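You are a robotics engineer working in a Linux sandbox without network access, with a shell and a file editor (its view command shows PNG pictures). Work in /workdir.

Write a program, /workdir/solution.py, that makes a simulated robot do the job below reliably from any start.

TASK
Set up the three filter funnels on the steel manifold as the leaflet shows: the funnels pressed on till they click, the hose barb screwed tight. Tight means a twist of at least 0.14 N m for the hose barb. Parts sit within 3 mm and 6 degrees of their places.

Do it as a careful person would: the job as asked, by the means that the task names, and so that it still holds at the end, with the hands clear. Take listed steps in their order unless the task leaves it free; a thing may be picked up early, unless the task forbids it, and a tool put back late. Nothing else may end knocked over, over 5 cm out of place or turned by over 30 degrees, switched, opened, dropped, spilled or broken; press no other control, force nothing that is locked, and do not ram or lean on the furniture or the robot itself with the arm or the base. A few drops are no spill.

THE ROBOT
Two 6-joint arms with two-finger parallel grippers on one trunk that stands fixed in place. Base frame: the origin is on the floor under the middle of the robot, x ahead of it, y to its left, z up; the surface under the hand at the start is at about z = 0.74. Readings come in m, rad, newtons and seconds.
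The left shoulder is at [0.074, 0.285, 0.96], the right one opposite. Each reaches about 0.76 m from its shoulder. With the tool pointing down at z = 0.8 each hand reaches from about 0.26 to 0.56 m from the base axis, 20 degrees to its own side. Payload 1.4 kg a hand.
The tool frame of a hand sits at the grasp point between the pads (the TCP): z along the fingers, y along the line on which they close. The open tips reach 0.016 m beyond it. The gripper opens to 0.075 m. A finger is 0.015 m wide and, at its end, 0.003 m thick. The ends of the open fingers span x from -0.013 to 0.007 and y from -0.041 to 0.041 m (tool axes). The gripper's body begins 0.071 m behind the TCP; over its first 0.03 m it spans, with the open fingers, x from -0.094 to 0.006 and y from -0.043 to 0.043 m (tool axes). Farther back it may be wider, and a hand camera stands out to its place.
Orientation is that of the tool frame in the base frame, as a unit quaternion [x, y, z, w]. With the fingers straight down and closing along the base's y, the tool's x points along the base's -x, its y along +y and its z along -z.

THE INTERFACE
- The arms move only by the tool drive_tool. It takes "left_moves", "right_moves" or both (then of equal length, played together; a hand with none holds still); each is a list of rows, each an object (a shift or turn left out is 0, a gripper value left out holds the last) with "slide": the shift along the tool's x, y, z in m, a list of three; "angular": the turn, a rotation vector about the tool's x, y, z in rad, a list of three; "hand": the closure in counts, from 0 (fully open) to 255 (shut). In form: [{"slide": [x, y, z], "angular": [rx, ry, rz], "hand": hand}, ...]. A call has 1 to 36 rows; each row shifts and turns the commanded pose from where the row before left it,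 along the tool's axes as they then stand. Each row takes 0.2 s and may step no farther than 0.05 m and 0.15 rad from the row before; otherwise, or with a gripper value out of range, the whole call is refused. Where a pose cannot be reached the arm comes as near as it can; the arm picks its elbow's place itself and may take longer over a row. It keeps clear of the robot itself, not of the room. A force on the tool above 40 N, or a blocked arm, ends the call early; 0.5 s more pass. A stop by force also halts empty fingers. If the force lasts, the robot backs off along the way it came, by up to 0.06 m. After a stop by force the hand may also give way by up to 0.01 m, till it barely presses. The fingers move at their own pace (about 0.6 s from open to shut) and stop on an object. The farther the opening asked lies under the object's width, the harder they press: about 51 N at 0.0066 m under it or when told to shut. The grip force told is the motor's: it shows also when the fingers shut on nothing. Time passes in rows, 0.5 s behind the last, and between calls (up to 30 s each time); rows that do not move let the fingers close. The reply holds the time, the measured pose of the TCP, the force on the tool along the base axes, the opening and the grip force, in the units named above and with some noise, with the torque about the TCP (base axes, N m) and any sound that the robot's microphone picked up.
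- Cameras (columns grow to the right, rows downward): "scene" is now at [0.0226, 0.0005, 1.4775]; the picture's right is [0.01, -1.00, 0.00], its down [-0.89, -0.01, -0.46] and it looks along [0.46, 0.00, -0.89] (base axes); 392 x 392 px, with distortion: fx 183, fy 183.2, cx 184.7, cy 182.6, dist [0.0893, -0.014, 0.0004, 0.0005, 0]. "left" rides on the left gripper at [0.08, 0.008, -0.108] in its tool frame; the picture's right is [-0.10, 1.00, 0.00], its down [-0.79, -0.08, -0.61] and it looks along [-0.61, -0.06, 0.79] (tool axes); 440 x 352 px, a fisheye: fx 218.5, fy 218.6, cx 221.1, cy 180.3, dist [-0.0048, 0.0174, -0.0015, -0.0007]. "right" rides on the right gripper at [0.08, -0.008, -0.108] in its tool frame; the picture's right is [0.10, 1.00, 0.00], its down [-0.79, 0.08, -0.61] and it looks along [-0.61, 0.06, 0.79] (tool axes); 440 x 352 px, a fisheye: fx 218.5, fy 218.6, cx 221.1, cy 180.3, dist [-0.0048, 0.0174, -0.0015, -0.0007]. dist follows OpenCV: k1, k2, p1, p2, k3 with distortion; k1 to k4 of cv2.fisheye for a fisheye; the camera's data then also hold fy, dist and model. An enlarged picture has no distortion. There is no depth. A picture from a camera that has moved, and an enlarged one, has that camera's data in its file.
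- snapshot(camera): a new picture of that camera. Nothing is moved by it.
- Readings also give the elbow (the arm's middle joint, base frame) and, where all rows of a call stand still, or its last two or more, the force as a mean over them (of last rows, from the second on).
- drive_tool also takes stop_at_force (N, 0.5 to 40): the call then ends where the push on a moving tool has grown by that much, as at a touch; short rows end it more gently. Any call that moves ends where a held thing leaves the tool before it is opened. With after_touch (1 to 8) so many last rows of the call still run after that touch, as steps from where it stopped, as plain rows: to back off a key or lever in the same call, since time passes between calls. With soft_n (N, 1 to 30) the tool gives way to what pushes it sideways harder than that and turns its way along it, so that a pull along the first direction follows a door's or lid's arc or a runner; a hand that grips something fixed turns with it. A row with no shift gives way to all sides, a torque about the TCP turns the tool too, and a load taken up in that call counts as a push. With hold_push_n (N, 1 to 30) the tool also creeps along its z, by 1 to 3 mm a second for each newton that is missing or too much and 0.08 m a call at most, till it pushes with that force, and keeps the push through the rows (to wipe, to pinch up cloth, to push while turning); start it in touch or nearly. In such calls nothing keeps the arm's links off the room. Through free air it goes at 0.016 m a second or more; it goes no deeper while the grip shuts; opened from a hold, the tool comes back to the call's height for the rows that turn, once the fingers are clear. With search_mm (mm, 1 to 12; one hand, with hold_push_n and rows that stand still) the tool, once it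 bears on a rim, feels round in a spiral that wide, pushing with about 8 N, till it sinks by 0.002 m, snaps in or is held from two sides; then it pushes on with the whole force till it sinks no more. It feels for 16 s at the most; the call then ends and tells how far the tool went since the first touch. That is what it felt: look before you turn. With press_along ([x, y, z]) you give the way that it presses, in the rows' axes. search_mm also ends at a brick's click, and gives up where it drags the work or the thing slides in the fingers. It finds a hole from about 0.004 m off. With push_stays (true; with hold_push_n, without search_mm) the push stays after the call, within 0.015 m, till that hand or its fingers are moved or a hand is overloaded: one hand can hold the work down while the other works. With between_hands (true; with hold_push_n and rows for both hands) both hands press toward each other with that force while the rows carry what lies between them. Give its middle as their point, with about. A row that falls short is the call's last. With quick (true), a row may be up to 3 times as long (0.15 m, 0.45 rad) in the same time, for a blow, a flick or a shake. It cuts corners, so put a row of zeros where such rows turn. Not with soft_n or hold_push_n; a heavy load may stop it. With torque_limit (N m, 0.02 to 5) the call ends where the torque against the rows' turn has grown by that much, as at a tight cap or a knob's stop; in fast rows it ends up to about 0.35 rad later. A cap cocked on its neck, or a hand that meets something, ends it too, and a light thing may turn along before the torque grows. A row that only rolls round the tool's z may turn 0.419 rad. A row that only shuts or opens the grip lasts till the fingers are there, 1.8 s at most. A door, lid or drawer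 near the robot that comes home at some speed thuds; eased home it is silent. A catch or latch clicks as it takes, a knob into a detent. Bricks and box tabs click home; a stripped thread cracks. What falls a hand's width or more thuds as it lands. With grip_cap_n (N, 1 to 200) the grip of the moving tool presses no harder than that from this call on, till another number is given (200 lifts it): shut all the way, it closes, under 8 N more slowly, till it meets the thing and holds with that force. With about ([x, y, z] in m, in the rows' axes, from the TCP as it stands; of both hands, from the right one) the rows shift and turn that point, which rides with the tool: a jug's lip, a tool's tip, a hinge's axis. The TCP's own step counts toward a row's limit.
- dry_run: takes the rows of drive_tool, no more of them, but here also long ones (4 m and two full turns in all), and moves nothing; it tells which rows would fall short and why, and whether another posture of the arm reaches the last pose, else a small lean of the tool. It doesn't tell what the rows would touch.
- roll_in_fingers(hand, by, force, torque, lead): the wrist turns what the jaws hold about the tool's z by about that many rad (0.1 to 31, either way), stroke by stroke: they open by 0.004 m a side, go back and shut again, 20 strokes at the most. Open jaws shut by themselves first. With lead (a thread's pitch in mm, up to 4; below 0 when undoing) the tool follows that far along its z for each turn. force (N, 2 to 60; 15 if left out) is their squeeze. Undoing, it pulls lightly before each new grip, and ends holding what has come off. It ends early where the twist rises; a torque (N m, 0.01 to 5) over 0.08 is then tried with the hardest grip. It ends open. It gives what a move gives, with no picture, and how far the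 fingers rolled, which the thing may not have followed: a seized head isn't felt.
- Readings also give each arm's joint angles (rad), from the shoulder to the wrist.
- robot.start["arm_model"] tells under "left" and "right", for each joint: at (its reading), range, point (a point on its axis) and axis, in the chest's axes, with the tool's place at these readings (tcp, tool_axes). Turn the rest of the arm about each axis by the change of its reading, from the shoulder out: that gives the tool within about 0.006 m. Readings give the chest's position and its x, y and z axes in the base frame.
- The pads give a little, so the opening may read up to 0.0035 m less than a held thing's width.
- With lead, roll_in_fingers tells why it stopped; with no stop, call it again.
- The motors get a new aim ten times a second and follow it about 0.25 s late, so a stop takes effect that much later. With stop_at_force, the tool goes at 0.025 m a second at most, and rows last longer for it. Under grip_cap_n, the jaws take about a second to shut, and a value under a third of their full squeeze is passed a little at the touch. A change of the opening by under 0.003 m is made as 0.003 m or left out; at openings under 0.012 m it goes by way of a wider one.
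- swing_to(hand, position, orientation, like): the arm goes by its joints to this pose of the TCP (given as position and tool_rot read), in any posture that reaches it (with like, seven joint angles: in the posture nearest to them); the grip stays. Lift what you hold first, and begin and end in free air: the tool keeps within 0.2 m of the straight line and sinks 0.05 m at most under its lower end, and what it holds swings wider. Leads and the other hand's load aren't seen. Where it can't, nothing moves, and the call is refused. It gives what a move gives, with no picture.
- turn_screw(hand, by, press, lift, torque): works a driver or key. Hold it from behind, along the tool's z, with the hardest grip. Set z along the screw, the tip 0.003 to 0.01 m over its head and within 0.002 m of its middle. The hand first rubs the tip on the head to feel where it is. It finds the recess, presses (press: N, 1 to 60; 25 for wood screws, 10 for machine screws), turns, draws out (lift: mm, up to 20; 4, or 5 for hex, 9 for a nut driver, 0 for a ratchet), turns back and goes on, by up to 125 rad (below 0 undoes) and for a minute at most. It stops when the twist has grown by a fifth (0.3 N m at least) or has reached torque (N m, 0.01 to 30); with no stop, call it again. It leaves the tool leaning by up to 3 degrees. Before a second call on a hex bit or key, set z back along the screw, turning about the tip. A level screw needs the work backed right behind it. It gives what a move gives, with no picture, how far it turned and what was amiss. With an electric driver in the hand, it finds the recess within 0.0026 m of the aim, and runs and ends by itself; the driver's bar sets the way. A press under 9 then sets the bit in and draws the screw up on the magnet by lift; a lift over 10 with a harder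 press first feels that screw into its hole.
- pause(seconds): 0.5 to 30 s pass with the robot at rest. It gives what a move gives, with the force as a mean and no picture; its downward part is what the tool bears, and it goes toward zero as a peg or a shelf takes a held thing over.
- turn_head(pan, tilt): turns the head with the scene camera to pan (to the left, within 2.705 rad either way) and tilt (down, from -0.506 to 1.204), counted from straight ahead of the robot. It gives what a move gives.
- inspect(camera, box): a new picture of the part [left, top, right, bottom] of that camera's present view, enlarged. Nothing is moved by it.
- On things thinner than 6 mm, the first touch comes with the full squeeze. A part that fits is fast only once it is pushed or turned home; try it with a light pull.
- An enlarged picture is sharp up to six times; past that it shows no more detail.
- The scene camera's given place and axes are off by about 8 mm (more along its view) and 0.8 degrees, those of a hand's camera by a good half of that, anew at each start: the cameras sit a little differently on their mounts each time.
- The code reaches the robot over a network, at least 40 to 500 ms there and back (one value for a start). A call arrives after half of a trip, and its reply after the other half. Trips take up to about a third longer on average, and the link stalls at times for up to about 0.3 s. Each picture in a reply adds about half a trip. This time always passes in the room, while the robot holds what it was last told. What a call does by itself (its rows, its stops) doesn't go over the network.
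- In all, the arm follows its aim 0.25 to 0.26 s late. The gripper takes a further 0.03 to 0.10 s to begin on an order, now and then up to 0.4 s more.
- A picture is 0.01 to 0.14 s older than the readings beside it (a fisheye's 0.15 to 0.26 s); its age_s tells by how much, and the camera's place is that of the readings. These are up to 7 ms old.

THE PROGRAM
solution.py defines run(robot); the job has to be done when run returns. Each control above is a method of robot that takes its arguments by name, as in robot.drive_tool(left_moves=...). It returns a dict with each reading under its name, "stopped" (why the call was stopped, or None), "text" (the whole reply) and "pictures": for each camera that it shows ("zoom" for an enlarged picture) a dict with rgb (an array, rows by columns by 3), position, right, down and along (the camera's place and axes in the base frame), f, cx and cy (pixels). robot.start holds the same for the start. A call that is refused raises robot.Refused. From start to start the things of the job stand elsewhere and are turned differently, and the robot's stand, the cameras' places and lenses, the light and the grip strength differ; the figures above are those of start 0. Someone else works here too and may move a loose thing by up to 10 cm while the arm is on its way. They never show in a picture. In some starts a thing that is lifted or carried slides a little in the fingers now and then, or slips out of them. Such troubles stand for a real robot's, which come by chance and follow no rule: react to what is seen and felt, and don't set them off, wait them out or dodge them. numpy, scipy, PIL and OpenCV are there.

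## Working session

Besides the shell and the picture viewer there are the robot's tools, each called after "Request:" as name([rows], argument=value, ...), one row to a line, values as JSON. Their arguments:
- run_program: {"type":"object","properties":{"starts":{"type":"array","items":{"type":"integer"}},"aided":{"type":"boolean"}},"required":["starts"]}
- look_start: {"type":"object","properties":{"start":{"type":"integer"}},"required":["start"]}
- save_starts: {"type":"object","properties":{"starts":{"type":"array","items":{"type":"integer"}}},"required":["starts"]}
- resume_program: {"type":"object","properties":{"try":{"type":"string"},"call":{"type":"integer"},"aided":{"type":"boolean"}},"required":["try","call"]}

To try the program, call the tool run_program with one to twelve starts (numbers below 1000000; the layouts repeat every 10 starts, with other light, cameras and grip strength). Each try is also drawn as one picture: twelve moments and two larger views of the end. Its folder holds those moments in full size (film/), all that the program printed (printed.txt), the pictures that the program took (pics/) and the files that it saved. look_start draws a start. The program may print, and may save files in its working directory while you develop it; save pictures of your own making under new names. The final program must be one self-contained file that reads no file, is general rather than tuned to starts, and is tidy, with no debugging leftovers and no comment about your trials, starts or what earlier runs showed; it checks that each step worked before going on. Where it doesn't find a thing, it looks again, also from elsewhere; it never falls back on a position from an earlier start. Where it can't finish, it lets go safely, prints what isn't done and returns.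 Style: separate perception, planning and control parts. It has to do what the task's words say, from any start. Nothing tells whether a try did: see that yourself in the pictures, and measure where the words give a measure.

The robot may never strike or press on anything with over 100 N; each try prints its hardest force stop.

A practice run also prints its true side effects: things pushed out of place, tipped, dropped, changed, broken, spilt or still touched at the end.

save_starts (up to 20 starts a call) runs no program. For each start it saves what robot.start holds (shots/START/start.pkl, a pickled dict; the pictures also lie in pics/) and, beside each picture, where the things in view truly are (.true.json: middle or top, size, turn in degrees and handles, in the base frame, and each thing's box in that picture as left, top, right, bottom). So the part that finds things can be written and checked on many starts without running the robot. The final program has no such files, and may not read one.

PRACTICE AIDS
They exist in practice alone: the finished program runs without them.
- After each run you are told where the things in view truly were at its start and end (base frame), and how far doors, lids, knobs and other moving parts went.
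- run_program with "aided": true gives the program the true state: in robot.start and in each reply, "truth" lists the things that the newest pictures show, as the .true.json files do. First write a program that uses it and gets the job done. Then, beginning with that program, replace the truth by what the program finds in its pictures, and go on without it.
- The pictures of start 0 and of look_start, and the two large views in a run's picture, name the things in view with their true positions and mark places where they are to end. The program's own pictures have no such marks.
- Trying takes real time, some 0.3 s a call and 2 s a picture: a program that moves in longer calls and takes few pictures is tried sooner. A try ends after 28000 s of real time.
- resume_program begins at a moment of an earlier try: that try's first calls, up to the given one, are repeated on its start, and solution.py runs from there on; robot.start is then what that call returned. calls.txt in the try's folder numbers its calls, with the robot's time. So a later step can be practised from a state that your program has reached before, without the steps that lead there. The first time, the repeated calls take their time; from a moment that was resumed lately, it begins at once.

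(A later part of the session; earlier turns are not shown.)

View /workdir/tmp/a.png

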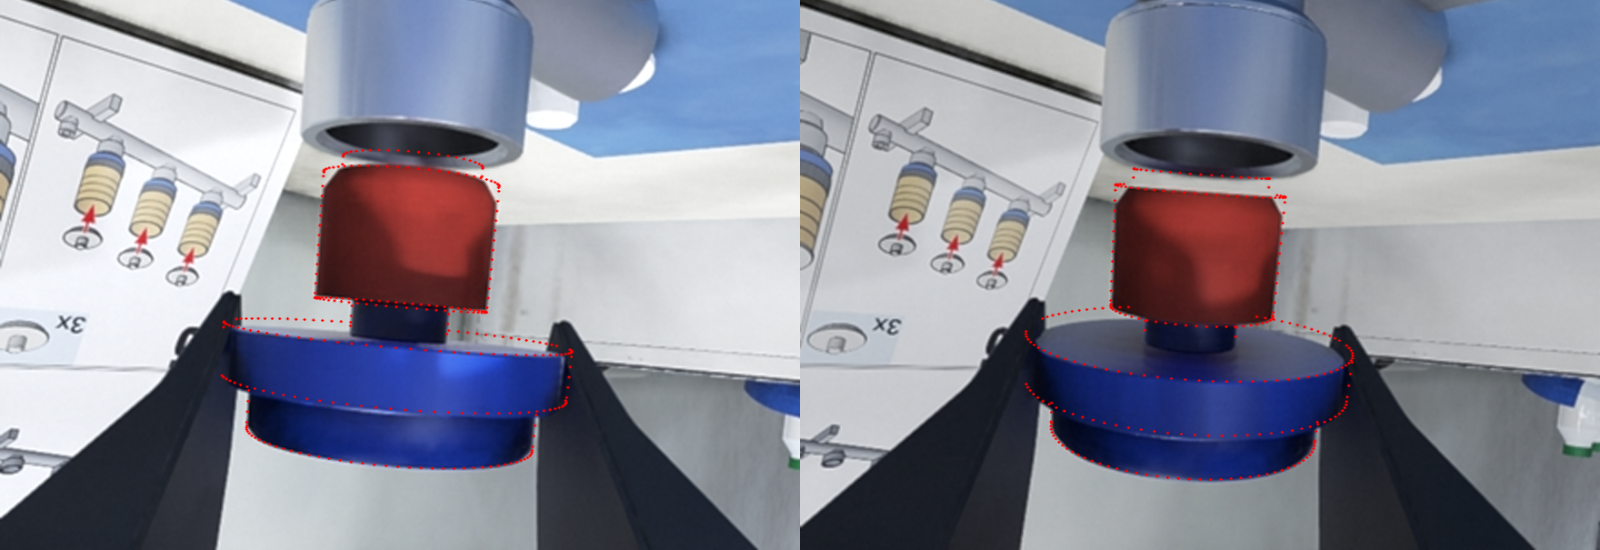

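```bash
cd /workdir && wc -l src/*.py && cat src/a_geom.py src/b_models.py
```

```text
   250 src/a_geom.py
   227 src/b_models.py
   367 src/d_pic.py
   261 src/e_world.py
   107 src/e_zeyes.py
   309 src/f_plan.py
   120 src/g_ctrl.py
   401 src/h_job.py
  2042 total
"""Sets up three filter funnels and a hose barb on a steel manifold.

The leaflet's order is: filter bases, filter supports, funnels (pressed till they click), lids, hose barb.
Perception fits models of the kit to the edges in the pictures and learns the errors of the arms as it goes.
Planning chooses hand, grip and path for each part. Control drives the soft arms and checks every step.
"""
import itertools
from collections import Counter

import cv2
import numpy as np
from scipy.spatial import ConvexHull
from scipy.spatial.transform import Rotation


class Stuck(Exception):
    """A step can't be done as things stand."""


# ----------------------------------------------------------------------------
# Geometry
# ----------------------------------------------------------------------------
MM = 0.001
DEG = np.pi / 180
EX, EY, UP = np.eye(3)
norm = np.linalg.norm


def unit(v):
    v = np.asarray(v, float)
    return v / (norm(v, axis=-1, keepdims=True) + 1e-12)


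def rot(w):
    return cv2.Rodrigues(np.asarray(w, float))[0]


def rotvec(R):
    w = 0.5 * np.array([R[2, 1] - R[1, 2], R[0, 2] - R[2, 0], R[1, 0] - R[0, 1]])
    sin, cos = norm(w), 0.5 * (R[0, 0] + R[1, 1] + R[2, 2] - 1)
    if cos < -0.9:
        return Rotation.from_matrix(R).as_rotvec()
    return w * (np.arctan2(sin, cos) / sin if sin > 1e-9 else 1.0)


def frame(p=(0, 0, 0), R=np.eye(3)):
    T = np.eye(4)
    T[:3, :3], T[:3, 3] = R, p
    return T


def inv(T):
    return frame(-T[:3, 3] @ T[:3, :3], T[:3, :3].T)


def carry(T, points):
    return np.asarray(points) @ T[:3, :3].T + T[:3, 3]


def twist(x):
    """The frame made by the shift x[:3] and the rotation vector x[3:]."""
    return frame(x[:3], rot(x[3:]))


def untwist(T):
    return np.concatenate([T[:3, 3], rotvec(T[:3, :3])])


def shifted(T, d):
    T = np.array(T)
    T[..., :3, 3] += d
    return T


def turned(T, w, about):
    """T turned by the rotation vector w round a point."""
    R = rot(w)
    return frame(about + R @ (T[:3, 3] - about), R @ T[:3, :3])


def swing(a, b):
    """The least rotation vector that takes direction a to direction b."""
    w = np.cross(a, b)
    if norm(w) < 1e-9:
        w = np.cross(a, EX if abs(a[0]) < 0.9 else EY)
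    return unit(w) * angle(a, b)


def angle(a, b):
    return np.arctan2(norm(np.cross(a, b)), np.dot(a, b))


def axis_frame(p, axis):
    return frame(p, rot(swing(UP, axis)))


def heading(yaw):
    return np.array([np.cos(yaw), np.sin(yaw), 0.0])


def level(v):
    return np.array([v[0], v[1], 0.0])


def ramp(x, low, high):
    return np.clip((x - low) / (high - low), 0, 1)


def adjoint(T):
    """The matrix that takes a twist in T's own axes to a twist in the outer frame."""
    A = np.zeros((6, 6))
    A[:3, :3] = A[3:, 3:] = T[:3, :3]
    A[:3, 3:] = np.cross(T[:3, 3], T[:3, :3].T).T
    return A


def spin(axis, angles):
    """Frames turned about one coordinate axis (0, 1 or 2), one for each angle."""
    i, j = (axis + 1) % 3, (axis + 2) % 3
    T = np.zeros(np.shape(angles) + (4, 4))
    T[..., axis, axis] = T[..., 3, 3] = 1
    T[..., i, i] = T[..., j, j] = np.cos(angles)
    T[..., j, i] = np.sin(angles)
    T[..., i, j] = -T[..., j, i]
    return T


def pierce(cylinder, eye, points, grow):
    """The share of the way from eye to each point at which it enters a cylinder; 1 if it doesn't."""
    at, z0, z1, r = cylinder
    e, d = (eye - at[:3, 3]) @ at[:3, :3], (points - eye) @ at[:3, :3] + 1e-12
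    a, b = d[:, 0] ** 2 + d[:, 1] ** 2, d[:, :2] @ e[:2]
    disc = b * b - a * (e[:2] @ e[:2] - (r + grow) ** 2)
    root = np.sqrt(np.maximum(disc, 0))
    t0, t1 = (z0 - grow - e[2]) / d[:, 2], (z1 + grow - e[2]) / d[:, 2]
    enter = np.maximum(np.maximum((-b - root) / a, np.minimum(t0, t1)), 0)
    leave = np.minimum(np.minimum((-b + root) / a, np.maximum(t0, t1)), 1)
    return np.where(enter < leave, enter, 1.0)


def unscreened(eye, points, screens):
    """Which points eye sees past all the screens, given as shapes with their poses."""
    seen = np.ones(len(points), bool)
    for shape, pose in screens:
        back = inv(pose)
        seen[seen] = ~shape.hides(carry(back, eye), carry(back, points[seen]), -0.15 * MM)
    return seen


class Shape:
    """A body of cylinders and convex blocks, with the edges that a camera sees on it.

    It is built in mm and answers in m.
    """

    def __init__(self):
        self.cylinders, self.blocks, self.rings, self.flanks, self.lines = [], [], [], [], []
        self.skin = np.zeros((0, 3))

    def _cover(self, points):
        self.skin = np.unique(np.vstack([self.skin, points]).round(6), axis=0)
        self.low, self.high = self.skin.min(0), self.skin.max(0)
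        self.middle = (self.low + self.high) / 2
        self.reach = norm(self.skin - self.middle, axis=1).max()

    def ring(self, z, r, at=np.eye(4)):
        self.rings.append((at, z * MM, r * MM))
        return self

    def polyline(self, points):
        self.lines += list(zip(np.array(points[:-1]) * MM, np.array(points[1:]) * MM))
        self._cover(np.array(points) * MM)
        return self

    def cylinder(self, z0, z1, r, at=np.eye(4), bevel=(0, 0), ends=(True, True), taper=0):
        """Adds a cylinder along the z axis of `at`; `ends` tells which rims show as edges."""
        self.cylinders.append((at, (z0 + bevel[0]) * MM, (z1 - bevel[1]) * MM, (r - taper) * MM))
        self.flanks.append((*self.cylinders[-1], r * MM))
        for z, cut, inward, drawn in zip((z0, z1), bevel, (1, -1), ends):
            if drawn:
                self.ring(z + inward * cut, r, at)
            if drawn and cut:
                self.ring(z, r - cut, at)
        around = spin(2, np.linspace(0, 2 * np.pi, 16 if r > 12 else 8, endpoint=False))[:, :3, 0]
        heights = np.linspace(z0, z1, 2 + int((z1 - z0) / 20))
        self._cover(carry(at, np.vstack([r * around + z * UP for z in heights]) * MM))
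        return self

    def block(self, corners, spacing=20):
        """Adds the convex hull of the corners; the skin gets points along its edges."""
        corners = np.array(corners) * MM
        hull = ConvexHull(corners)
        self.blocks.append(np.unique(hull.equations.round(7), axis=0))
        sides = {tuple(sorted(pair)) for face in hull.simplices for pair in itertools.combinations(face, 2)}
        for a, b in corners[np.array(sorted(sides))]:
            corners = np.vstack([corners, np.linspace(a, b, 2 + int(norm(b - a) / (spacing * MM)))[1:-1]])
        self._cover(corners)
        return self

    def box(self, low, high, uprights=True, spacing=20):
        (x0, y0, z0), (x1, y1, z1) = low, high
        outline = [(x0, y0), (x1, y0), (x1, y1), (x0, y1)]
        self.polyline([(x, y, z1) for x, y in outline + outline[:1]])
        for x, y in outline if uprights else []:
            self.polyline([(x, y, z0), (x, y, z1)])
        return self.block(list(itertools.product(*zip(low, high))), spacing)

    def edges(self, eye, step):
        """Points and tangents on the creases and on the outline, as far as eye sees them."""
        points, tangents, lines = [], [], list(self.lines)
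        for at, z, r in self.rings:
            count = int(np.clip(2 * np.pi * r / step, 8, 90)) if r > min(1.8 * step, 7 * MM) else 0
            a = np.linspace(0, 2 * np.pi, count, endpoint=False)
            c, s = np.cos(a)[:, None], np.sin(a)[:, None]
            points.append(at[:3, 3] + z * at[:3, 2] + r * (c * at[:3, 0] + s * at[:3, 1]))
            tangents.append(c * at[:3, 1] - s * at[:3, 0])
        for at, z0, z1, r1, r0 in self.flanks:
            x, y, z = (eye - at[:3, 3]) @ at[:3, :3]
            cos = (r0 + (r1 - r0) * (z - z0) / (z1 - z0)) / (np.hypot(x, y) + 1e-9)
            for a in np.arctan2(y, x) + np.arccos(cos) * np.array([-1, 1]) if abs(cos) < 0.95 else []:
                lines.append(carry(at, np.outer([r0, r1], heading(a)) + np.outer([z0, z1], UP)))
        for a, b in lines:
            n = int(np.clip(norm(np.cross(b - a, unit(a + b - 2 * eye))) / step, 1, 60))
            points.append(a + (np.arange(n)[:, None] + 0.5) / n * (b - a))
            tangents.append(np.tile(unit(b - a), (n, 1)))
        points, tangents = np.vstack(points), np.vstack(tangents)
        seen = ~self.hides(eye, points, -0.15 * MM)
        return points[seen], tangents[seen]

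    def hides(self, eye, points, grow):
        """Which points lie behind this body, grown by `grow`, as seen from eye."""
        hidden = np.zeros(len(points), bool)
        for cylinder in self.cylinders:
            hidden |= pierce(cylinder, eye, points, grow) < 1
        for planes in self.blocks:
            rate = (points - eye) @ planes[:, :3].T + 1e-12
            t = (grow - planes[:, 3] - planes[:, :3] @ eye) / rate
            hidden |= np.where(rate < 0, t, 0).max(1, initial=0) < np.where(rate > 0, t, 1).min(1, initial=1)
        return hidden

    def distance(self, points):
        """A lower bound on each point's signed distance from the body."""
        best = np.full(len(points), np.inf)
        for planes in self.blocks:
            best = np.minimum(best, (planes[:, :3] @ points.T + planes[:, 3:]).max(0))
        for at, z0, z1, r in self.cylinders:
            p = (points - at[:3, 3]) @ at[:3, :3]
            a, b = np.hypot(p[:, 0], p[:, 1]) - r, np.maximum(z0 - p[:, 2], p[:, 2] - z1)
            best = np.minimum(best, np.where(np.minimum(a, b) > 0, np.hypot(a, b), np.maximum(a, b)))
        return best


# ----------------------------------------------------------------------------
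# Models of the kit and of the robot
# ----------------------------------------------------------------------------
SIDES = {"left": 1, "right": -1}
TABLE_HEIGHT, BOARD_THICKNESS = 0.74, 8 * MM
CUPS, PORT = (-100 * MM, 0.0, 100 * MM), -172 * MM     # along the manifold, from its middle cup
LEAFLET_FOOT, LEAFLET_SIDE, WALL = 0.19, 0.33, 0.42   # counted from the board's middle
LEAFLET_LEAN = 25 * DEG
UPSIDE_DOWN = [*range(100, 151, 5), *range(-150, -99, 5)]   # pitches of the fingers on a part that lies on its head
HOLDERS = ((-105.1, -60), (-105.1, 40.1), (-105.1, 140.2), (-30, 325.3))   # small blocks built onto the board, in mm


class Grip:
    """A way to hold a round part: across it at some height, with the fingers pitched against its axis.

    `pad` is the spot on the pads that meets the part; the fingertips keep between the heights `span`.
    A spare grip only serves to get a part out of a tight spot.
    """

    def __init__(self, pitch, height, width, pad=(0, 0, 9), span=(-99, 99), cost=0.0, spare=False):
        self.pitch, self.width, self.cost, self.spare = pitch * DEG, width * MM, cost + 12 * spare, spare
        turn = spin(1, np.pi + self.pitch)
        tips = height + (np.array([(6.3, 0, 15.6), (-5, 0, 15.6)]) - pad) @ turn[:3, 2]
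        height += max(span[0] - tips.min(), 0) if abs(pitch) < 90 else min(span[1] - tips.max(), 0)
        self.local = shifted(turn, (pad - height * turn[:3, 2]) * MM)   # the part's pose in the tool frame


def grips(pitches, *args, **options):
    return [Grip(pitch, *args, **options) for pitch in pitches]


class Kind:
    """One sort of part. All are round; z runs from the foot up the axis."""

    def __init__(self, name, shape, paint, holds, rests, stands, seat, depth, weight, push, topple=None, places=CUPS):
        self.name, self.shape, self.grips = name, shape, holds
        self.height, self.radius = shape.high[2], shape.high[0]
        self.paint = paint                    # the colour of each cylinder; none for a bore
        self.rests = np.array(rests) * DEG    # tilts at which it can lie still, the likeliest first
        self.stands = np.array(stands) * DEG  # tilts at which the robot may put it down
        self.topple = topple                  # a tilt from which it falls to a better one, and that one
        self.places = places                  # where along the manifold one of them belongs
        self.seat = seat * MM                 # height of its foot in the finished manifold
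        self.depth = depth * MM               # how far it goes into its seat
        self.weight = weight                  # in newtons
        self.push = push                      # the most newtons that it takes to bring it home


def barb_shape():
    shape = Shape().cylinder(0, 10, 5, bevel=(1, 0), ends=(True, False)).cylinder(10, 22, 12.95, ends=(False, False))
    for z in (24.4, 30.4, 36.4, 42.4):
        shape.cylinder(z, min(z + 6, 48), 5.4, ends=(True, False), taper=1.6)
    return shape.ring(10, 12.6).ring(22, 12.6).ring(48, 3.8)


BASE = Kind("filter base",
            Shape().cylinder(0, 27, 13.45, bevel=(2, 0), ends=(True, False)).cylinder(26.8, 34.6, 27)
            .cylinder(34.6, 43, 22.7).ring(43, 6.3),
            ("dark", "blue", "blue"),
            grips([*range(-50, 76, 5), *UPSIDE_DOWN], 31, 54, (0, 0, 7), (-99, 40))
            + grips(range(130, 271, 10), 11, 27, spare=True),
            rests=(0, 62, 180), stands=[0, 62], seat=43, depth=17, weight=0.4, push=12, topple=(78, 62))
SUPPORT = Kind("filter support",
               Shape().cylinder(0, 11.7, 5, bevel=(1, 0), ends=(True, False)).cylinder(11.7, 19, 20),
               ("white",) * 2,
               grips([*range(-35, 66, 5), *UPSIDE_DOWN], 15.3, 40, span=(12.5, 16.5))
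               + grips(range(135, 226, 15), 3, 10, (0, 0, 11), spare=True),
               rests=(0, 35, 180, 90), stands=[0], seat=74.5, depth=12, weight=0.1, push=6, topple=(74, 35))
FUNNEL = Kind("filter funnel",
              Shape().cylinder(0, 12.2, 27.8).cylinder(12.2, 70, 27, ends=(False, True)).cylinder(-0.1, 70.1, 23.6)
              .ring(30.3, 27.1).ring(43.4, 27.1).ring(56.4, 27.1),
              ("dark", "amber", None),
              grips(range(-120, 121, 6), 42, 54, (-3, 0, 0)) + grips(range(-96, 97, 6), 54, 54, (0, 0, 7), cost=0.6)
              + grips(range(-135, 136, 15), 62, 54, (0, 0, 7), spare=True)
              + grips(range(45, 316, 15), 7, 55.6, (0, 0, 7), spare=True),
              rests=(91, 0, 180), stands=[91, 0], seat=78, depth=8, weight=0.4, push=28)
LID = Kind("funnel lid",
           Shape().cylinder(0, 7.3, 22.6, ends=(True, False)).cylinder(7.3, 9.7, 28.5)
           .cylinder(9.7, 25, 8, bevel=(0, 1.5)),
           ("white",) * 3,
           grips(range(-25, 66, 5), 19, 16, span=(13, 99)) + grips(UPSIDE_DOWN, 8.5, 57, (0, 0, 7))
           + grips(range(-50, -29, 5), 21, 16, (0, 0, 13), (13, 99), spare=True),
           rests=(0, 18, 144, 180), stands=[0, 144], seat=141.5, depth=7, weight=0.15, push=6, topple=(62, 0))
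BARB = Kind("hose barb", barb_shape(), ("amber",) * 6,
            grips(range(-120, 121, 6), 16, 26) + grips(range(-60, 106, 15), 37, 10, spare=True)
            + grips(range(-120, -74, 15), 44, 10, (0, 0, 12), spare=True)
            + grips(range(135, 271, 15), 2.5, 10, (0, 0, 11), spare=True),
            rests=(90, 108, 52, 0), stands=[90], seat=44, depth=10, weight=0.6, push=3, places=[PORT])
STEPS = (BASE, SUPPORT, FUNNEL, LID, BARB)


def board_shape():
    shape = Shape().box((-165, -380, -8), (165, 380, 0), uprights=False, spacing=60)
    for x, y in HOLDERS:
        shape.box((x - 12.6, y - 12.6, 0), (x + 12.6, y + 12.6, 13)).ring(13, 5.4, frame([x * MM, y * MM, 0]))
    return shape


def manifold_shape():
    shape = Shape().cylinder(-189, 160, 13, axis_frame([0, 0, 26 * MM], EY))
    for y in (-140, 145):
        shape.box((-55, y - 6.5, 0), (55, y + 6.5, 21.7))
    for y in CUPS:
        shape.cylinder(42.3, 60, 18.4, frame(y * EY)).ring(60, 14.4, frame(y * EY))
    port = frame(PORT * EY)
    return shape.cylinder(36, 54, 11, port, ends=(False, True)).ring(54, 5.4, port).ring(41, 11.1, port)


def finger_shape(side):
    """One finger in the tool frame, with its pad at y = 0."""
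    cuts = [(15.6, -5, 3), (-11, -28, 7), (-37, -56, 17), (-50, -92, 23), (-66, -94, 23)]
    slices = [[(x, side * y, z) for x in (6.3, back) for y in (0, thick)] for z, back, thick in cuts]
    shape = Shape()
    for a, b, spacing in zip(slices, slices[1:], (6, 14, 30, 40)):
        shape.block(a + b, spacing)
    return shape


def finger_outline(width):
    """The outline of both fingers as the hand's own camera sees it."""
    line = np.array([(6.7, 22.3, -48.1), (6.6, 9.4, -17.3), (6.3, 7.4, -11.3), (6.3, 2.6, 15.6), (5.4, 0.2, 15.6),
                     (-4.8, 0.1, 15.5), (-16.3, 0, 2.3), (-29.7, 0.9, -12.9), (-54, 2.5, -36.7)])
    line[:, 1] += width / MM / 2
    return Shape().polyline(line).polyline(line * (1, -1, 1))


FINGERS = {side: finger_shape(side) for side in (1, -1)}
PALM = (Shape().box((-94, -44, -92), (6, 44, -64), spacing=30)
        .cylinder(-200, -92, 32, frame([-44 * MM, 0, 0]))
        .box((-15, -13, -128), (75, 13, -110), spacing=30).box((68, -22, -135), (105, 22, -99)))
LIMB = Shape().cylinder(-40, 300, 55)
FULL_OPENING = 75 * MM


def hand_corners(width):
    """The points of the hand that stand out most."""
    half = width / MM / 2
    corners = np.array([(6.3, half + 3, 15.6), (-5, half + 3, 15.6), (-92, half + 23, -50), (-94, half + 23, -70),
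                        (6, half + 23, -50), (6, half + 23, -70), (105, 22, -99), (105, 22, -135), (-76, 20, -200)])
    return np.vstack([corners, corners * (1, -1, 1)]) * MM


class Arm:
    """Kinematics of one arm. Its joints: swivel, shoulder, elbow, wrist, side tilt and roll."""

    STIFFNESS = np.array([75, 75, 75, 11, 11, 11])   # N m / rad
    MOST_LAG, MOST_LASTING_LAG = 0.29, 0.17          # farther behind its aim, the tool counts as blocked
    LEAST_ELBOW_BEND = 0.2
    MOST_SWIVEL = 1.25                               # farther inward, the upper arm meets the trunk
    PLATFORM, GIRTH = (0.167, 0.912), 0.053          # its front and top; the upper arm's radius

    def __init__(self, model, chest):
        used = [j for j, axis in enumerate(model["axis"]) if norm(axis) > 0.5]
        points, axes = np.array(model["point"])[used] + chest, unit(np.array(model["axis"])[used])
        tool = frame(model["tcp"] + chest, Rotation.from_matrix(np.transpose(model["tool_axes"])).as_matrix())
        wrist = points[5] + axes[5] * ((points[4] - points[5]) @ axes[5])
        self.base = level(points[0]) + points[1, 2] * UP
        self.offset = norm(points[1] - self.base)
        self.links = norm([points[2] - points[1], points[3] - points[2], wrist - points[3]], axis=1)
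        self.tcp = (tool[:3, 3] - wrist) @ tool[:3, :3]
        q = self.joints(tool)
        sense = np.sign((self.screws(q)[3:].T * axes).sum(1))
        room = np.array(model["range"])[used] - np.array(model["at"])[used, None]
        self.stops = np.sort(q[:, None] + sense[:, None] * room)
        self.set_limits(np.zeros(6))

    def set_limits(self, offsets):
        """The stops bound the readings, and also the true angles, which are off from these by the offsets."""
        self.limits = self.stops - np.column_stack([np.minimum(offsets, 0), np.maximum(offsets, 0)])
        self.limits[2, 0] = self.LEAST_ELBOW_BEND
        self.limits[0] = np.sort(np.sign(self.base[1]) * np.array([-self.MOST_SWIVEL, np.pi / 2]))

    def joints(self, T):
        """Joint angles for tool poses; beyond reach, the elbow comes out straight."""
        wrist = T[..., :3, 3] - T[..., :3, :3] @ self.tcp - self.base
        swivel = np.arctan2(wrist[..., 1], wrist[..., 0])
        R = spin(2, -swivel) @ T
        pitch = np.arctan2(R[..., 0, 2], R[..., 2, 2]) % (2 * np.pi)
        tilt, roll = np.arcsin(np.clip(-R[..., 1, 2], -1, 1)), np.arctan2(R[..., 1, 0], R[..., 1, 1])
        upper, fore, last = self.links
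        out = np.hypot(wrist[..., 0], wrist[..., 1]) - self.offset - last * np.sin(pitch)
        up = wrist[..., 2] - last * np.cos(pitch)
        elbow = np.arccos(np.clip((out ** 2 + up ** 2 - upper ** 2 - fore ** 2) / (2 * upper * fore), -1, 1))
        shoulder = np.arctan2(out, up) - np.arctan2(fore * np.sin(elbow), upper + fore * np.cos(elbow))
        return np.stack([swivel, shoulder, elbow, pitch - shoulder - elbow, tilt, roll], -1)

    def knuckles(self, q):
        """The shoulder, the elbow and the two wrist points."""
        lean = np.cumsum(q[..., 1:4], -1)
        out = self.offset + np.insert(np.cumsum(self.links * np.sin(lean), -1), 0, 0, -1)
        up = np.insert(np.cumsum(self.links * np.cos(lean), -1), 0, 0, -1)
        return self.base + np.stack([out * np.cos(q[..., :1]), out * np.sin(q[..., :1]), up], -1)

    def pose(self, q):
        T = spin(2, q[..., 0]) @ spin(1, q[..., 1:4].sum(-1)) @ spin(0, q[..., 4]) @ spin(2, q[..., 5])
        T[..., :3, 3] = self.knuckles(q)[..., 3, :] + T[..., :3, :3] @ self.tcp
        return T

    def screws(self, q):
        """The twist of the tool in the base frame per turn of each joint, as columns."""
        wrist = spin(2, q[..., 0]) @ spin(1, q[..., 1:4].sum(-1))
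        across = wrist[..., :3, 1]
        axes = np.stack([0 * across + UP, across, across, across, wrist[..., :3, 0], self.pose(q)[..., :3, 2]], -2)
        points = np.insert(self.knuckles(q)[..., [0, 1, 2, 3, 3], :], 0, self.base, -2)
        return np.concatenate([np.cross(points, axes), axes], -1).swapaxes(-1, -2)

    def room(self, q):
        """How far the nearest joint is from its limit."""
        return np.minimum(q - self.limits[:, 0], self.limits[:, 1] - q).min(-1)

    def within(self, q, margin=0.04):
        """The nearest posture that keeps off the joints' limits."""
        return np.clip(q, *(self.limits + (margin, -margin)).T)

    def lag(self, q, aim):
        return norm((self.pose(aim) - self.pose(q))[..., :3, 3], axis=-1)

    def clearance(self, q):
        """How far the hand is from the room that is kept free round the robot's platform and upper arm."""
        T, knuckles = self.pose(q), self.knuckles(q)
        points = hand_corners(FULL_OPENING) @ T[..., :3, :3].swapaxes(-1, -2) + T[..., None, :3, 3]
        upper, out = knuckles[..., 1:2, :] - knuckles[..., :1, :], points - knuckles[..., :1, :]
        along = np.clip((out * upper).sum(-1, keepdims=True) / self.links[0] ** 2, 0, 1)
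        from_platform = np.maximum(points[..., 0] - self.PLATFORM[0], points[..., 2] - self.PLATFORM[1])
        return np.minimum(from_platform, norm(out - along * upper, axis=-1) - self.GIRTH).min(-1)
```

```bash
cd /workdir && cat src/h_job.py
```

```text
class Skills:
    """The single moves of the job. Each checks its outcome and raises Stuck if that is wrong."""

    GRIP_FORCE, SCREWING_FORCE = 30, 45
    TIGHT = 0.18   # N m beyond the joints' friction, with a reserve over the 0.14 that is asked for
    # Where a hand is calibrated: its place over the board, its yaw and its pitch.
    LOOKOUTS = ((-0.08, 0.2, 0.2, -25, 10), (-0.02, 0.06, 0.17, -70, -15), (-0.03, 0.12, 0.17, 30, 0))

    def __init__(self, robot):
        self.world = world = World(robot.start)
        self.eyes, self.planner = Eyes(robot, world), Planner(world)
        self.hands = {side: Hand(robot, world, side) for side in SIDES}

    def travel(self, hand, pose, opening=None):
        """Takes a hand to a pose in free air, with the other one out of the way. Tells whether its view fits."""
        for other in self.hands.values():
            if other is not hand:
                self.park(other)
        hand.move(self.way_to(hand, hand.tool.joints(pose), opening), opening=opening)
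        return self.eyes.glance(hand.side)

    def way_to(self, hand, posture, opening=None):
        if hand.adrift:
            hand.realign()
        if self.world.board.state == "lost":
            return [posture]
        return self.planner.path(hand.side, hand.arm.within(posture), max(hand.tool.width, opening or 0), hand.part)

    def arrive(self, hand, pose, opening=None):
        self.travel(hand, pose, opening)
        if self.world.manifold.state == "lost":
            raise Stuck("the manifold is no longer where it was")

    def look_at(self, point):
        """Brings a hand's camera over a point. Returns the camera's name, or None if neither gets there."""
        side, pose = self.planner.viewpoint(point)
        if side:
            self.arrive(self.hands[side], pose, FULL_OPENING)
        return side

    def park(self, hand):
        if not hand.parked():
            hand.move(self.way_to(hand, hand.aside), rest=0)

    def park_both(self):
        for hand in self.hands.values():
            self.park(hand)

    def calibrate(self, hand):
        """Learns where a hand truly is from views of its fingers and of the board."""
        sign, views, fingers = SIDES[hand.side], 0, False
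        for x, y, z, yaw, pitch in self.LOOKOUTS:
            spot = np.minimum(carry(self.world.board.pose, [x, y * sign, z]), [0.44, 1, 1])
            pose = frame(spot) @ spin(2, yaw * sign * DEG) @ spin(1, np.pi + pitch * DEG)
            views += self.travel(hand, pose, FULL_OPENING)
            if not fingers:
                picture = self.eyes.shoot(hand.side, carry(hand.tool.pose, [0.05 * EY, -0.05 * EY]))
                fingers = self.eyes.track(hand.side, picture, [hand.tool])
        if views < 2 or not fingers:
            raise Stuck(f"the {hand.side} camera doesn't show the board and the fingers")
        hand.calibrated = True

    def pick(self, hand, part, grip):
        """Looks at a loose part from close by, takes it and lifts it."""
        side, planner = hand.side, self.planner
        pose, opening = planner.hold(side, part, part.pose, grip.local, grip.width)
        self.arrive(hand, planner.standoff(side, pose, FULL_OPENING, part), FULL_OPENING)
        expected = part.pose
        if not self.eyes.examine(side, part):
            raise Stuck(f"the {part.kind.name} is no longer where it was")
        if not part.near(expected, 0.015, 15 * DEG):
            raise Stuck(f"the {part.kind.name} lies otherwise than it seemed")
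        pose = min(part.pose @ spin(2, np.arange(360) * DEG) @ inv(grip.local), key=lambda T: norm((T - pose)[:3, :3]))
        hand.hover(pose, opening=opening)
        if norm((hand.tool.pose - pose)[:3, 3]) > 5 * MM:
            raise Stuck(f"something is in the way of the fingers at the {part.kind.name}")
        self.grasp(hand, part, grip, self.GRIP_FORCE)
        self.lift(hand)

    def lift(self, hand):
        hand.move([hand.tool.joints(shifted(hand.tool.pose, 0.035 * UP))], 0.5, rest=0)

    def grasp(self, hand, part, grip, force):
        """Shuts the fingers on a part, which comes to lie midway between them."""
        hand.shut(force)
        if not hand.spans(grip):
            raise Stuck(f"the fingers didn't close on the {part.kind.name}")
        local = inv(hand.tool.pose) @ part.pose
        local = turned(local, swing(local[:3, 2], local[:3, 2] * (1, 0, 1)), np.zeros(3))
        local[1, 3] = 0
        local[:3, :3] = rot(swing(grip.local[:3, 2], local[:3, 2])) @ grip.local[:3, :3]
        part.put(hand.tool.pose @ local, doubt(1.5, 2), hand.tool)
        part.state, hand.part, hand.grip = "held", part, grip

    def release(self, hand, opening, part=None):
        """Lets go of the part between the fingers and backs away from it."""
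        if hand.part:
            part.put(part.pose, doubt(1, 1.5))
            part.state, hand.part = "loose", None
        hand.open(opening)
        hand.move([hand.tool.joints(self.planner.standoff(hand.side, hand.tool.pose, opening, part))], 0.4)

    def put_down(self, hand, stage):
        """Sets the held part down on the board."""
        part = hand.part
        pose, opening = self.planner.hold(hand.side, part, stage, hand.grip.local, hand.grip.width)
        stage = pose @ hand.grip.local
        self.travel(hand, shifted(pose, 0.03 * UP))
        self.eyes.watch(hand.side, part)
        lowest = [carry(T, part.shape.skin)[:, 2].min() for T in (stage, pose @ part.local)]
        hand.settle(shifted(pose, (lowest[0] - lowest[1]) * UP), 0.15)
        self.release(hand, opening, part)

    def insert(self, hand, place):
        """Brings the held part into its seat, as far as it goes without force. Returns the opening for letting go."""
        world, side, part, grip, kind = self.world, hand.side, hand.part, hand.grip, hand.part.kind
        seat = world.seat(kind, place)
        pose, opening = self.planner.hold(side, part, seat, grip.local, grip.width, kind.push)
        if kind is BARB:
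            pose = self.planner.stroke(side, part, seat, grip.local)[0]
        turn = inv(seat) @ pose @ grip.local

        def above(height):
            return shifted(world.seat(kind, place) @ turn, height * UP) @ inv(part.local)

        def watch():
            if not self.eyes.watch(side, part, place):
                raise Stuck(f"the {kind.name} doesn't show in the fingers")
            if self.planner.freedom(side, hand.tool.joints(above(3.5 * MM))[None], grip.width, part)[0] < 0:
                raise Stuck(f"the {kind.name} has slid too far in the fingers")

        def entered():
            return self.height(part, place) < kind.depth - 2 * MM

        self.arrive(hand, above(0.038))
        watch()
        for radius in (4.5 * MM, 7 * MM, 10 * MM):
            hand.hover(above(kind.depth + 5 * MM))
            watch()
            hand.settle(above(kind.depth - 4.5 * MM), 0.1)
            if not entered():
                hand.rub(above(kind.depth - MM), radius)
            if entered():
                if kind is not BARB:
                    hand.settle(above(0), 0.1)
                if kind is BARB or self.height(part, place) < 4.5 * MM:
                    return opening
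        raise Stuck(f"the {kind.name} doesn't go into its seat")

    def height(self, part, place):
        return (part.pose - self.world.seat(part.kind, place))[2, 3]

    def mount(self, hand, place):
        """Puts the held part in its seat, presses it home, lets go and checks how it sits."""
        world, part, kind = self.world, hand.part, hand.part.kind
        hand.heard = ""
        opening = self.insert(hand, place)
        try:
            self.press_home(hand, place)
        finally:
            if kind is FUNNEL and hand.clicked():
                hand.part = None
                world.set_seated(part, place)
        if kind is FUNNEL and hand.part:
            raise Stuck("the funnel didn't click")
        self.release(hand, opening, part)
        if kind is not FUNNEL:
            if not self.shows_seated(hand.side, part, place):
                raise Stuck(f"the {kind.name} doesn't sit right")
            world.set_seated(part, place)

    def shows_seated(self, camera, part, place):
        return self.eyes.watch(camera, part, place) and self.world.sits(part, place)

    def press_home(self, hand, place):
        """Presses the held part ever harder until it is down or, if it is a funnel, has clicked; then eases off."""
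        part, kind = hand.part, hand.part.kind
        for force in np.arange(3, kind.push + 8, 3.5):
            if hand.clicked() if kind is FUNNEL else self.height(part, place) < 1.5 * MM or force > kind.push:
                break
            hand.press(force)
        for _ in range(int(force / 7)):
            hand.press(0)
        self.world.manifold.loosen(doubt((0.1, 0.1, 0), (0, 0, 0.03)) * force)

    def screw(self, hand, part, grip):
        """Turns the barb, which stands in its port, stroke by stroke until it is tight."""
        world, side, opening = self.world, hand.side, self.planner.STROKE_OPENING
        seat = world.seat(BARB, PORT)
        first, sweep = self.planner.stroke(side, part, seat, grip.local)
        turn, turns = inv(seat) @ first @ grip.local, -np.linspace(0, sweep, 2 + int(sweep / 0.12))
        gap, idle, hard, drift = self.height(part, PORT), [0.04], 0, np.zeros(3)

        def axis():
            return shifted(world.seat(BARB, PORT) @ turn, gap * UP)

        def arc(local):
            """Tool poses round the barb, bent toward where it drew the hand in the strokes before."""
            return shifted(axis() @ spin(2, turns) @ inv(local), np.linspace(0 * drift, drift, len(turns)))

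        if hand.part is None:
            self.arrive(hand, self.planner.standoff(side, axis() @ inv(grip.local), opening, part), opening)
        for turned_by in np.arange(0, 5 * 2 * np.pi, max(sweep, 0.6)):
            if hand.part is None:
                hand.hover(axis() @ inv(grip.local))
                seen, gap = self.eyes.watch(side, part, PORT), self.height(part, PORT)
                if gap > 4 * MM and (not seen or turned_by > 2 * 2 * np.pi):
                    part.state = "loose"
                    raise Stuck("the thread doesn't take the hose barb")
                self.grasp(hand, part, grip, self.SCREWING_FORCE)
            try:
                aims, home = hand.trace(arc(part.local), 2), gap < MM or turned_by > 3.2 * 2 * np.pi
                for some in np.array_split(aims, len(aims) // 2 if home else 1):
                    if hard < 2:
                        hand.drive(some, 1)
                        hard += home and hand.torque() > np.median(idle) + self.TIGHT
                        idle += [] if home else [hand.torque()]
                hand.press(0)
                drift += 0.6 * (level((part.pose - axis())[:3, 3]) - drift)
            finally:
                part.put(axis(), doubt((0.3, 0.3, 0.7), 0.4), world.manifold)
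                part.state, hand.part = "seated", None
                world.manifold.loosen(doubt((0.4, 0.4, 0), (0, 0, 0.1)))
            if hard == 2:
                return self.release(hand, opening, part)
            hand.open(opening)
            hand.drive(hand.trace(arc(grip.local)[::-1]))
        raise Stuck("the hose barb doesn't get tight")


class Job(Skills):
    """Works through the leaflet, and gets over what goes wrong on the way."""

    PATIENCE = 12   # tries without a new part in its place

    def __init__(self, robot):
        super().__init__(robot)
        self.troubles = (Stuck, robot.Refused, np.linalg.LinAlgError)
        self.tight, self.fumbles = False, 0

    def do(self):
        """Tells whether the job got done."""
        tries, most = 0, 0
        while tries < self.PATIENCE:
            try:
                if self.step():
                    return True
            except self.troubles as trouble:
                print(f"Trying again: {trouble}.")
                self.attempt(self.recover)
            seated = sum(part.state == "seated" for part in self.world.parts)
            tries, most = (0, seated) if seated > most else (tries + 1, most)
        return False

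    def attempt(self, action, *args):
        try:
            action(*args)
        except self.troubles as trouble:
            print(f"Going on, though {trouble}.")

    def step(self):
        """Does the next thing that is due. Tells whether all is done."""
        world, planner = self.world, self.planner
        if "lost" in (world.board.state, world.manifold.state):
            self.survey()
        for hand in self.hands.values():
            if not hand.calibrated:
                self.calibrate(hand)
        task = planner.next_task()
        if task:
            self.advance(*task)
        elif not self.tight:
            barb = world.stack(PORT)[0]
            _, side, grip, _ = planner.route([barb], world.seat(BARB, PORT))
            self.screw(self.hands[side], barb, grip)
            self.tight = True
        else:
            self.audit()
            return True
        return False

    def choose(self, kind, place):
        """The next part to take: (part, hand, grip, where to put it down or None for its seat)."""
        world, planner = self.world, self.planner
        early = planner.early_fetch() if kind is BASE else None
        if early:
            early.fetches += 1
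            return planner.route([early], world.seat(early.kind, np.median(early.kind.places)), direct=False)
        parts, seat = [part for part in world.loose() if part.kind is kind], world.seat(kind, place)
        parts = [part for part in parts if norm(level(part.middle - seat[:3, 3])) < 0.03] or parts
        try:
            return planner.route(parts, seat)
        except Stuck:
            for part in parts:
                side = self.look_at(part.middle)
                if side:
                    self.eyes.examine(side, part)
            raise

    def advance(self, kind, place):
        """Takes a part of this kind to a place, or a stage on the way there."""
        hand, stage = next((hand for hand in self.hands.values() if hand.part), None), None
        if hand is None:
            self.search(kind)
            part, side, grip, stage = self.choose(kind, place)
            hand, self.fumbles = self.hands[side], 0
            self.pick(hand, part, grip)
        elif self.fumbles > 1 or hand.part.kind is not kind:
            stage = self.planner.refuge(hand.side, hand.part, hand.grip.width)
        if stage is not None:
            self.put_down(hand, stage)
        elif kind is BARB:
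            self.tight = False
            self.insert(hand, place)
            hand.press(3)
            self.screw(hand, hand.part, hand.grip)
            self.tight = True
        else:
            self.mount(hand, place)

    def survey(self):
        self.park_both()
        self.eyes.survey()
        if "lost" in (self.world.board.state, self.world.manifold.state):
            raise Stuck("the manifold wasn't found")

    def search(self, kind):
        """Looks for all lost parts with the head camera, and for those of one kind also with the hands' cameras."""
        world = self.world

        def missing():
            return [part for part in world.lost() if part.kind is kind]

        if world.lost():
            self.park_both()
            for part in missing():
                self.eyes.survey_seats(part)
            self.survey()
        for spot in sum(world.haunts(), []):
            side = missing() and self.look_at(spot)
            if side:
                world.find_parts(side, [(self.eyes.shoot(side), spot)], 0.125)
        if not any(part.kind is kind for part in world.loose()):
            raise Stuck(f"a {kind.name} wasn't found")

    def recover(self):
        """Gets the hands clear after a trouble, and notes a part that has left the fingers."""
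        self.fumbles += 1
        for hand in [hand for hand in self.hands.values() if not hand.parked()]:
            self.planner.snags[hand.side].append(hand.tool.q)
            if hand.part:
                hand.drive([], 2)
                if hand.spans(hand.grip):
                    self.lift(hand)
                    continue
                hand.part.put(hand.part.pose, doubt(1, 1))
                hand.part.state, hand.part = "lost", None
            self.release(hand, min(max(hand.tool.width + 0.008, 0.03), FULL_OPENING))

    def audit(self):
        """Looks at the top of each stack once more: with the head camera and, in doubt, from close by."""
        world = self.world
        for place in CUPS:
            lid = world.stack(place)[-1]
            self.park_both()
            if self.shows_seated("scene", lid, place):
                continue
            world.set_seated(lid, place)
            side = self.look_at(lid.middle)
            if not (side and self.shows_seated(side, lid, place)):
                lid.state = "loose"
                raise Stuck("a lid has come off its funnel")

    def let_go(self, hand):
        """Puts down what a hand still holds: on a free spot or, failing that, right under it."""
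        try:
            self.put_down(hand, self.planner.refuge(hand.side, hand.part, hand.grip.width))
        except self.troubles:
            self.recover()
        if hand.part:
            self.attempt(hand.move, [self.planner.lowest(hand.side, hand.part)], 0.3)
            self.release(hand, min(hand.grip.width + 0.01, FULL_OPENING), hand.part)

    def finish(self, done):
        """Empties the hands, takes them away and tells how far the job has got."""
        for hand in self.hands.values():
            if hand.part:
                self.attempt(self.let_go, hand)
        for hand in 2 * list(self.hands.values()):
            self.attempt(self.park, hand)
        unfitted = Counter(part.kind.name for part in self.world.parts if part.state != "seated")
        left = [f"{count} x {name} fitted" for name, count in unfitted.items()]
        left += ["hose barb screwed tight"] * (not self.tight) + ["last check of the lids"] * (not done)
        print(f"Not done: {', '.join(left)}." if left else "The three funnels are set up and the hose barb is tight.")


def run(robot):
    job = Job(robot)
    job.finish(job.do())
```

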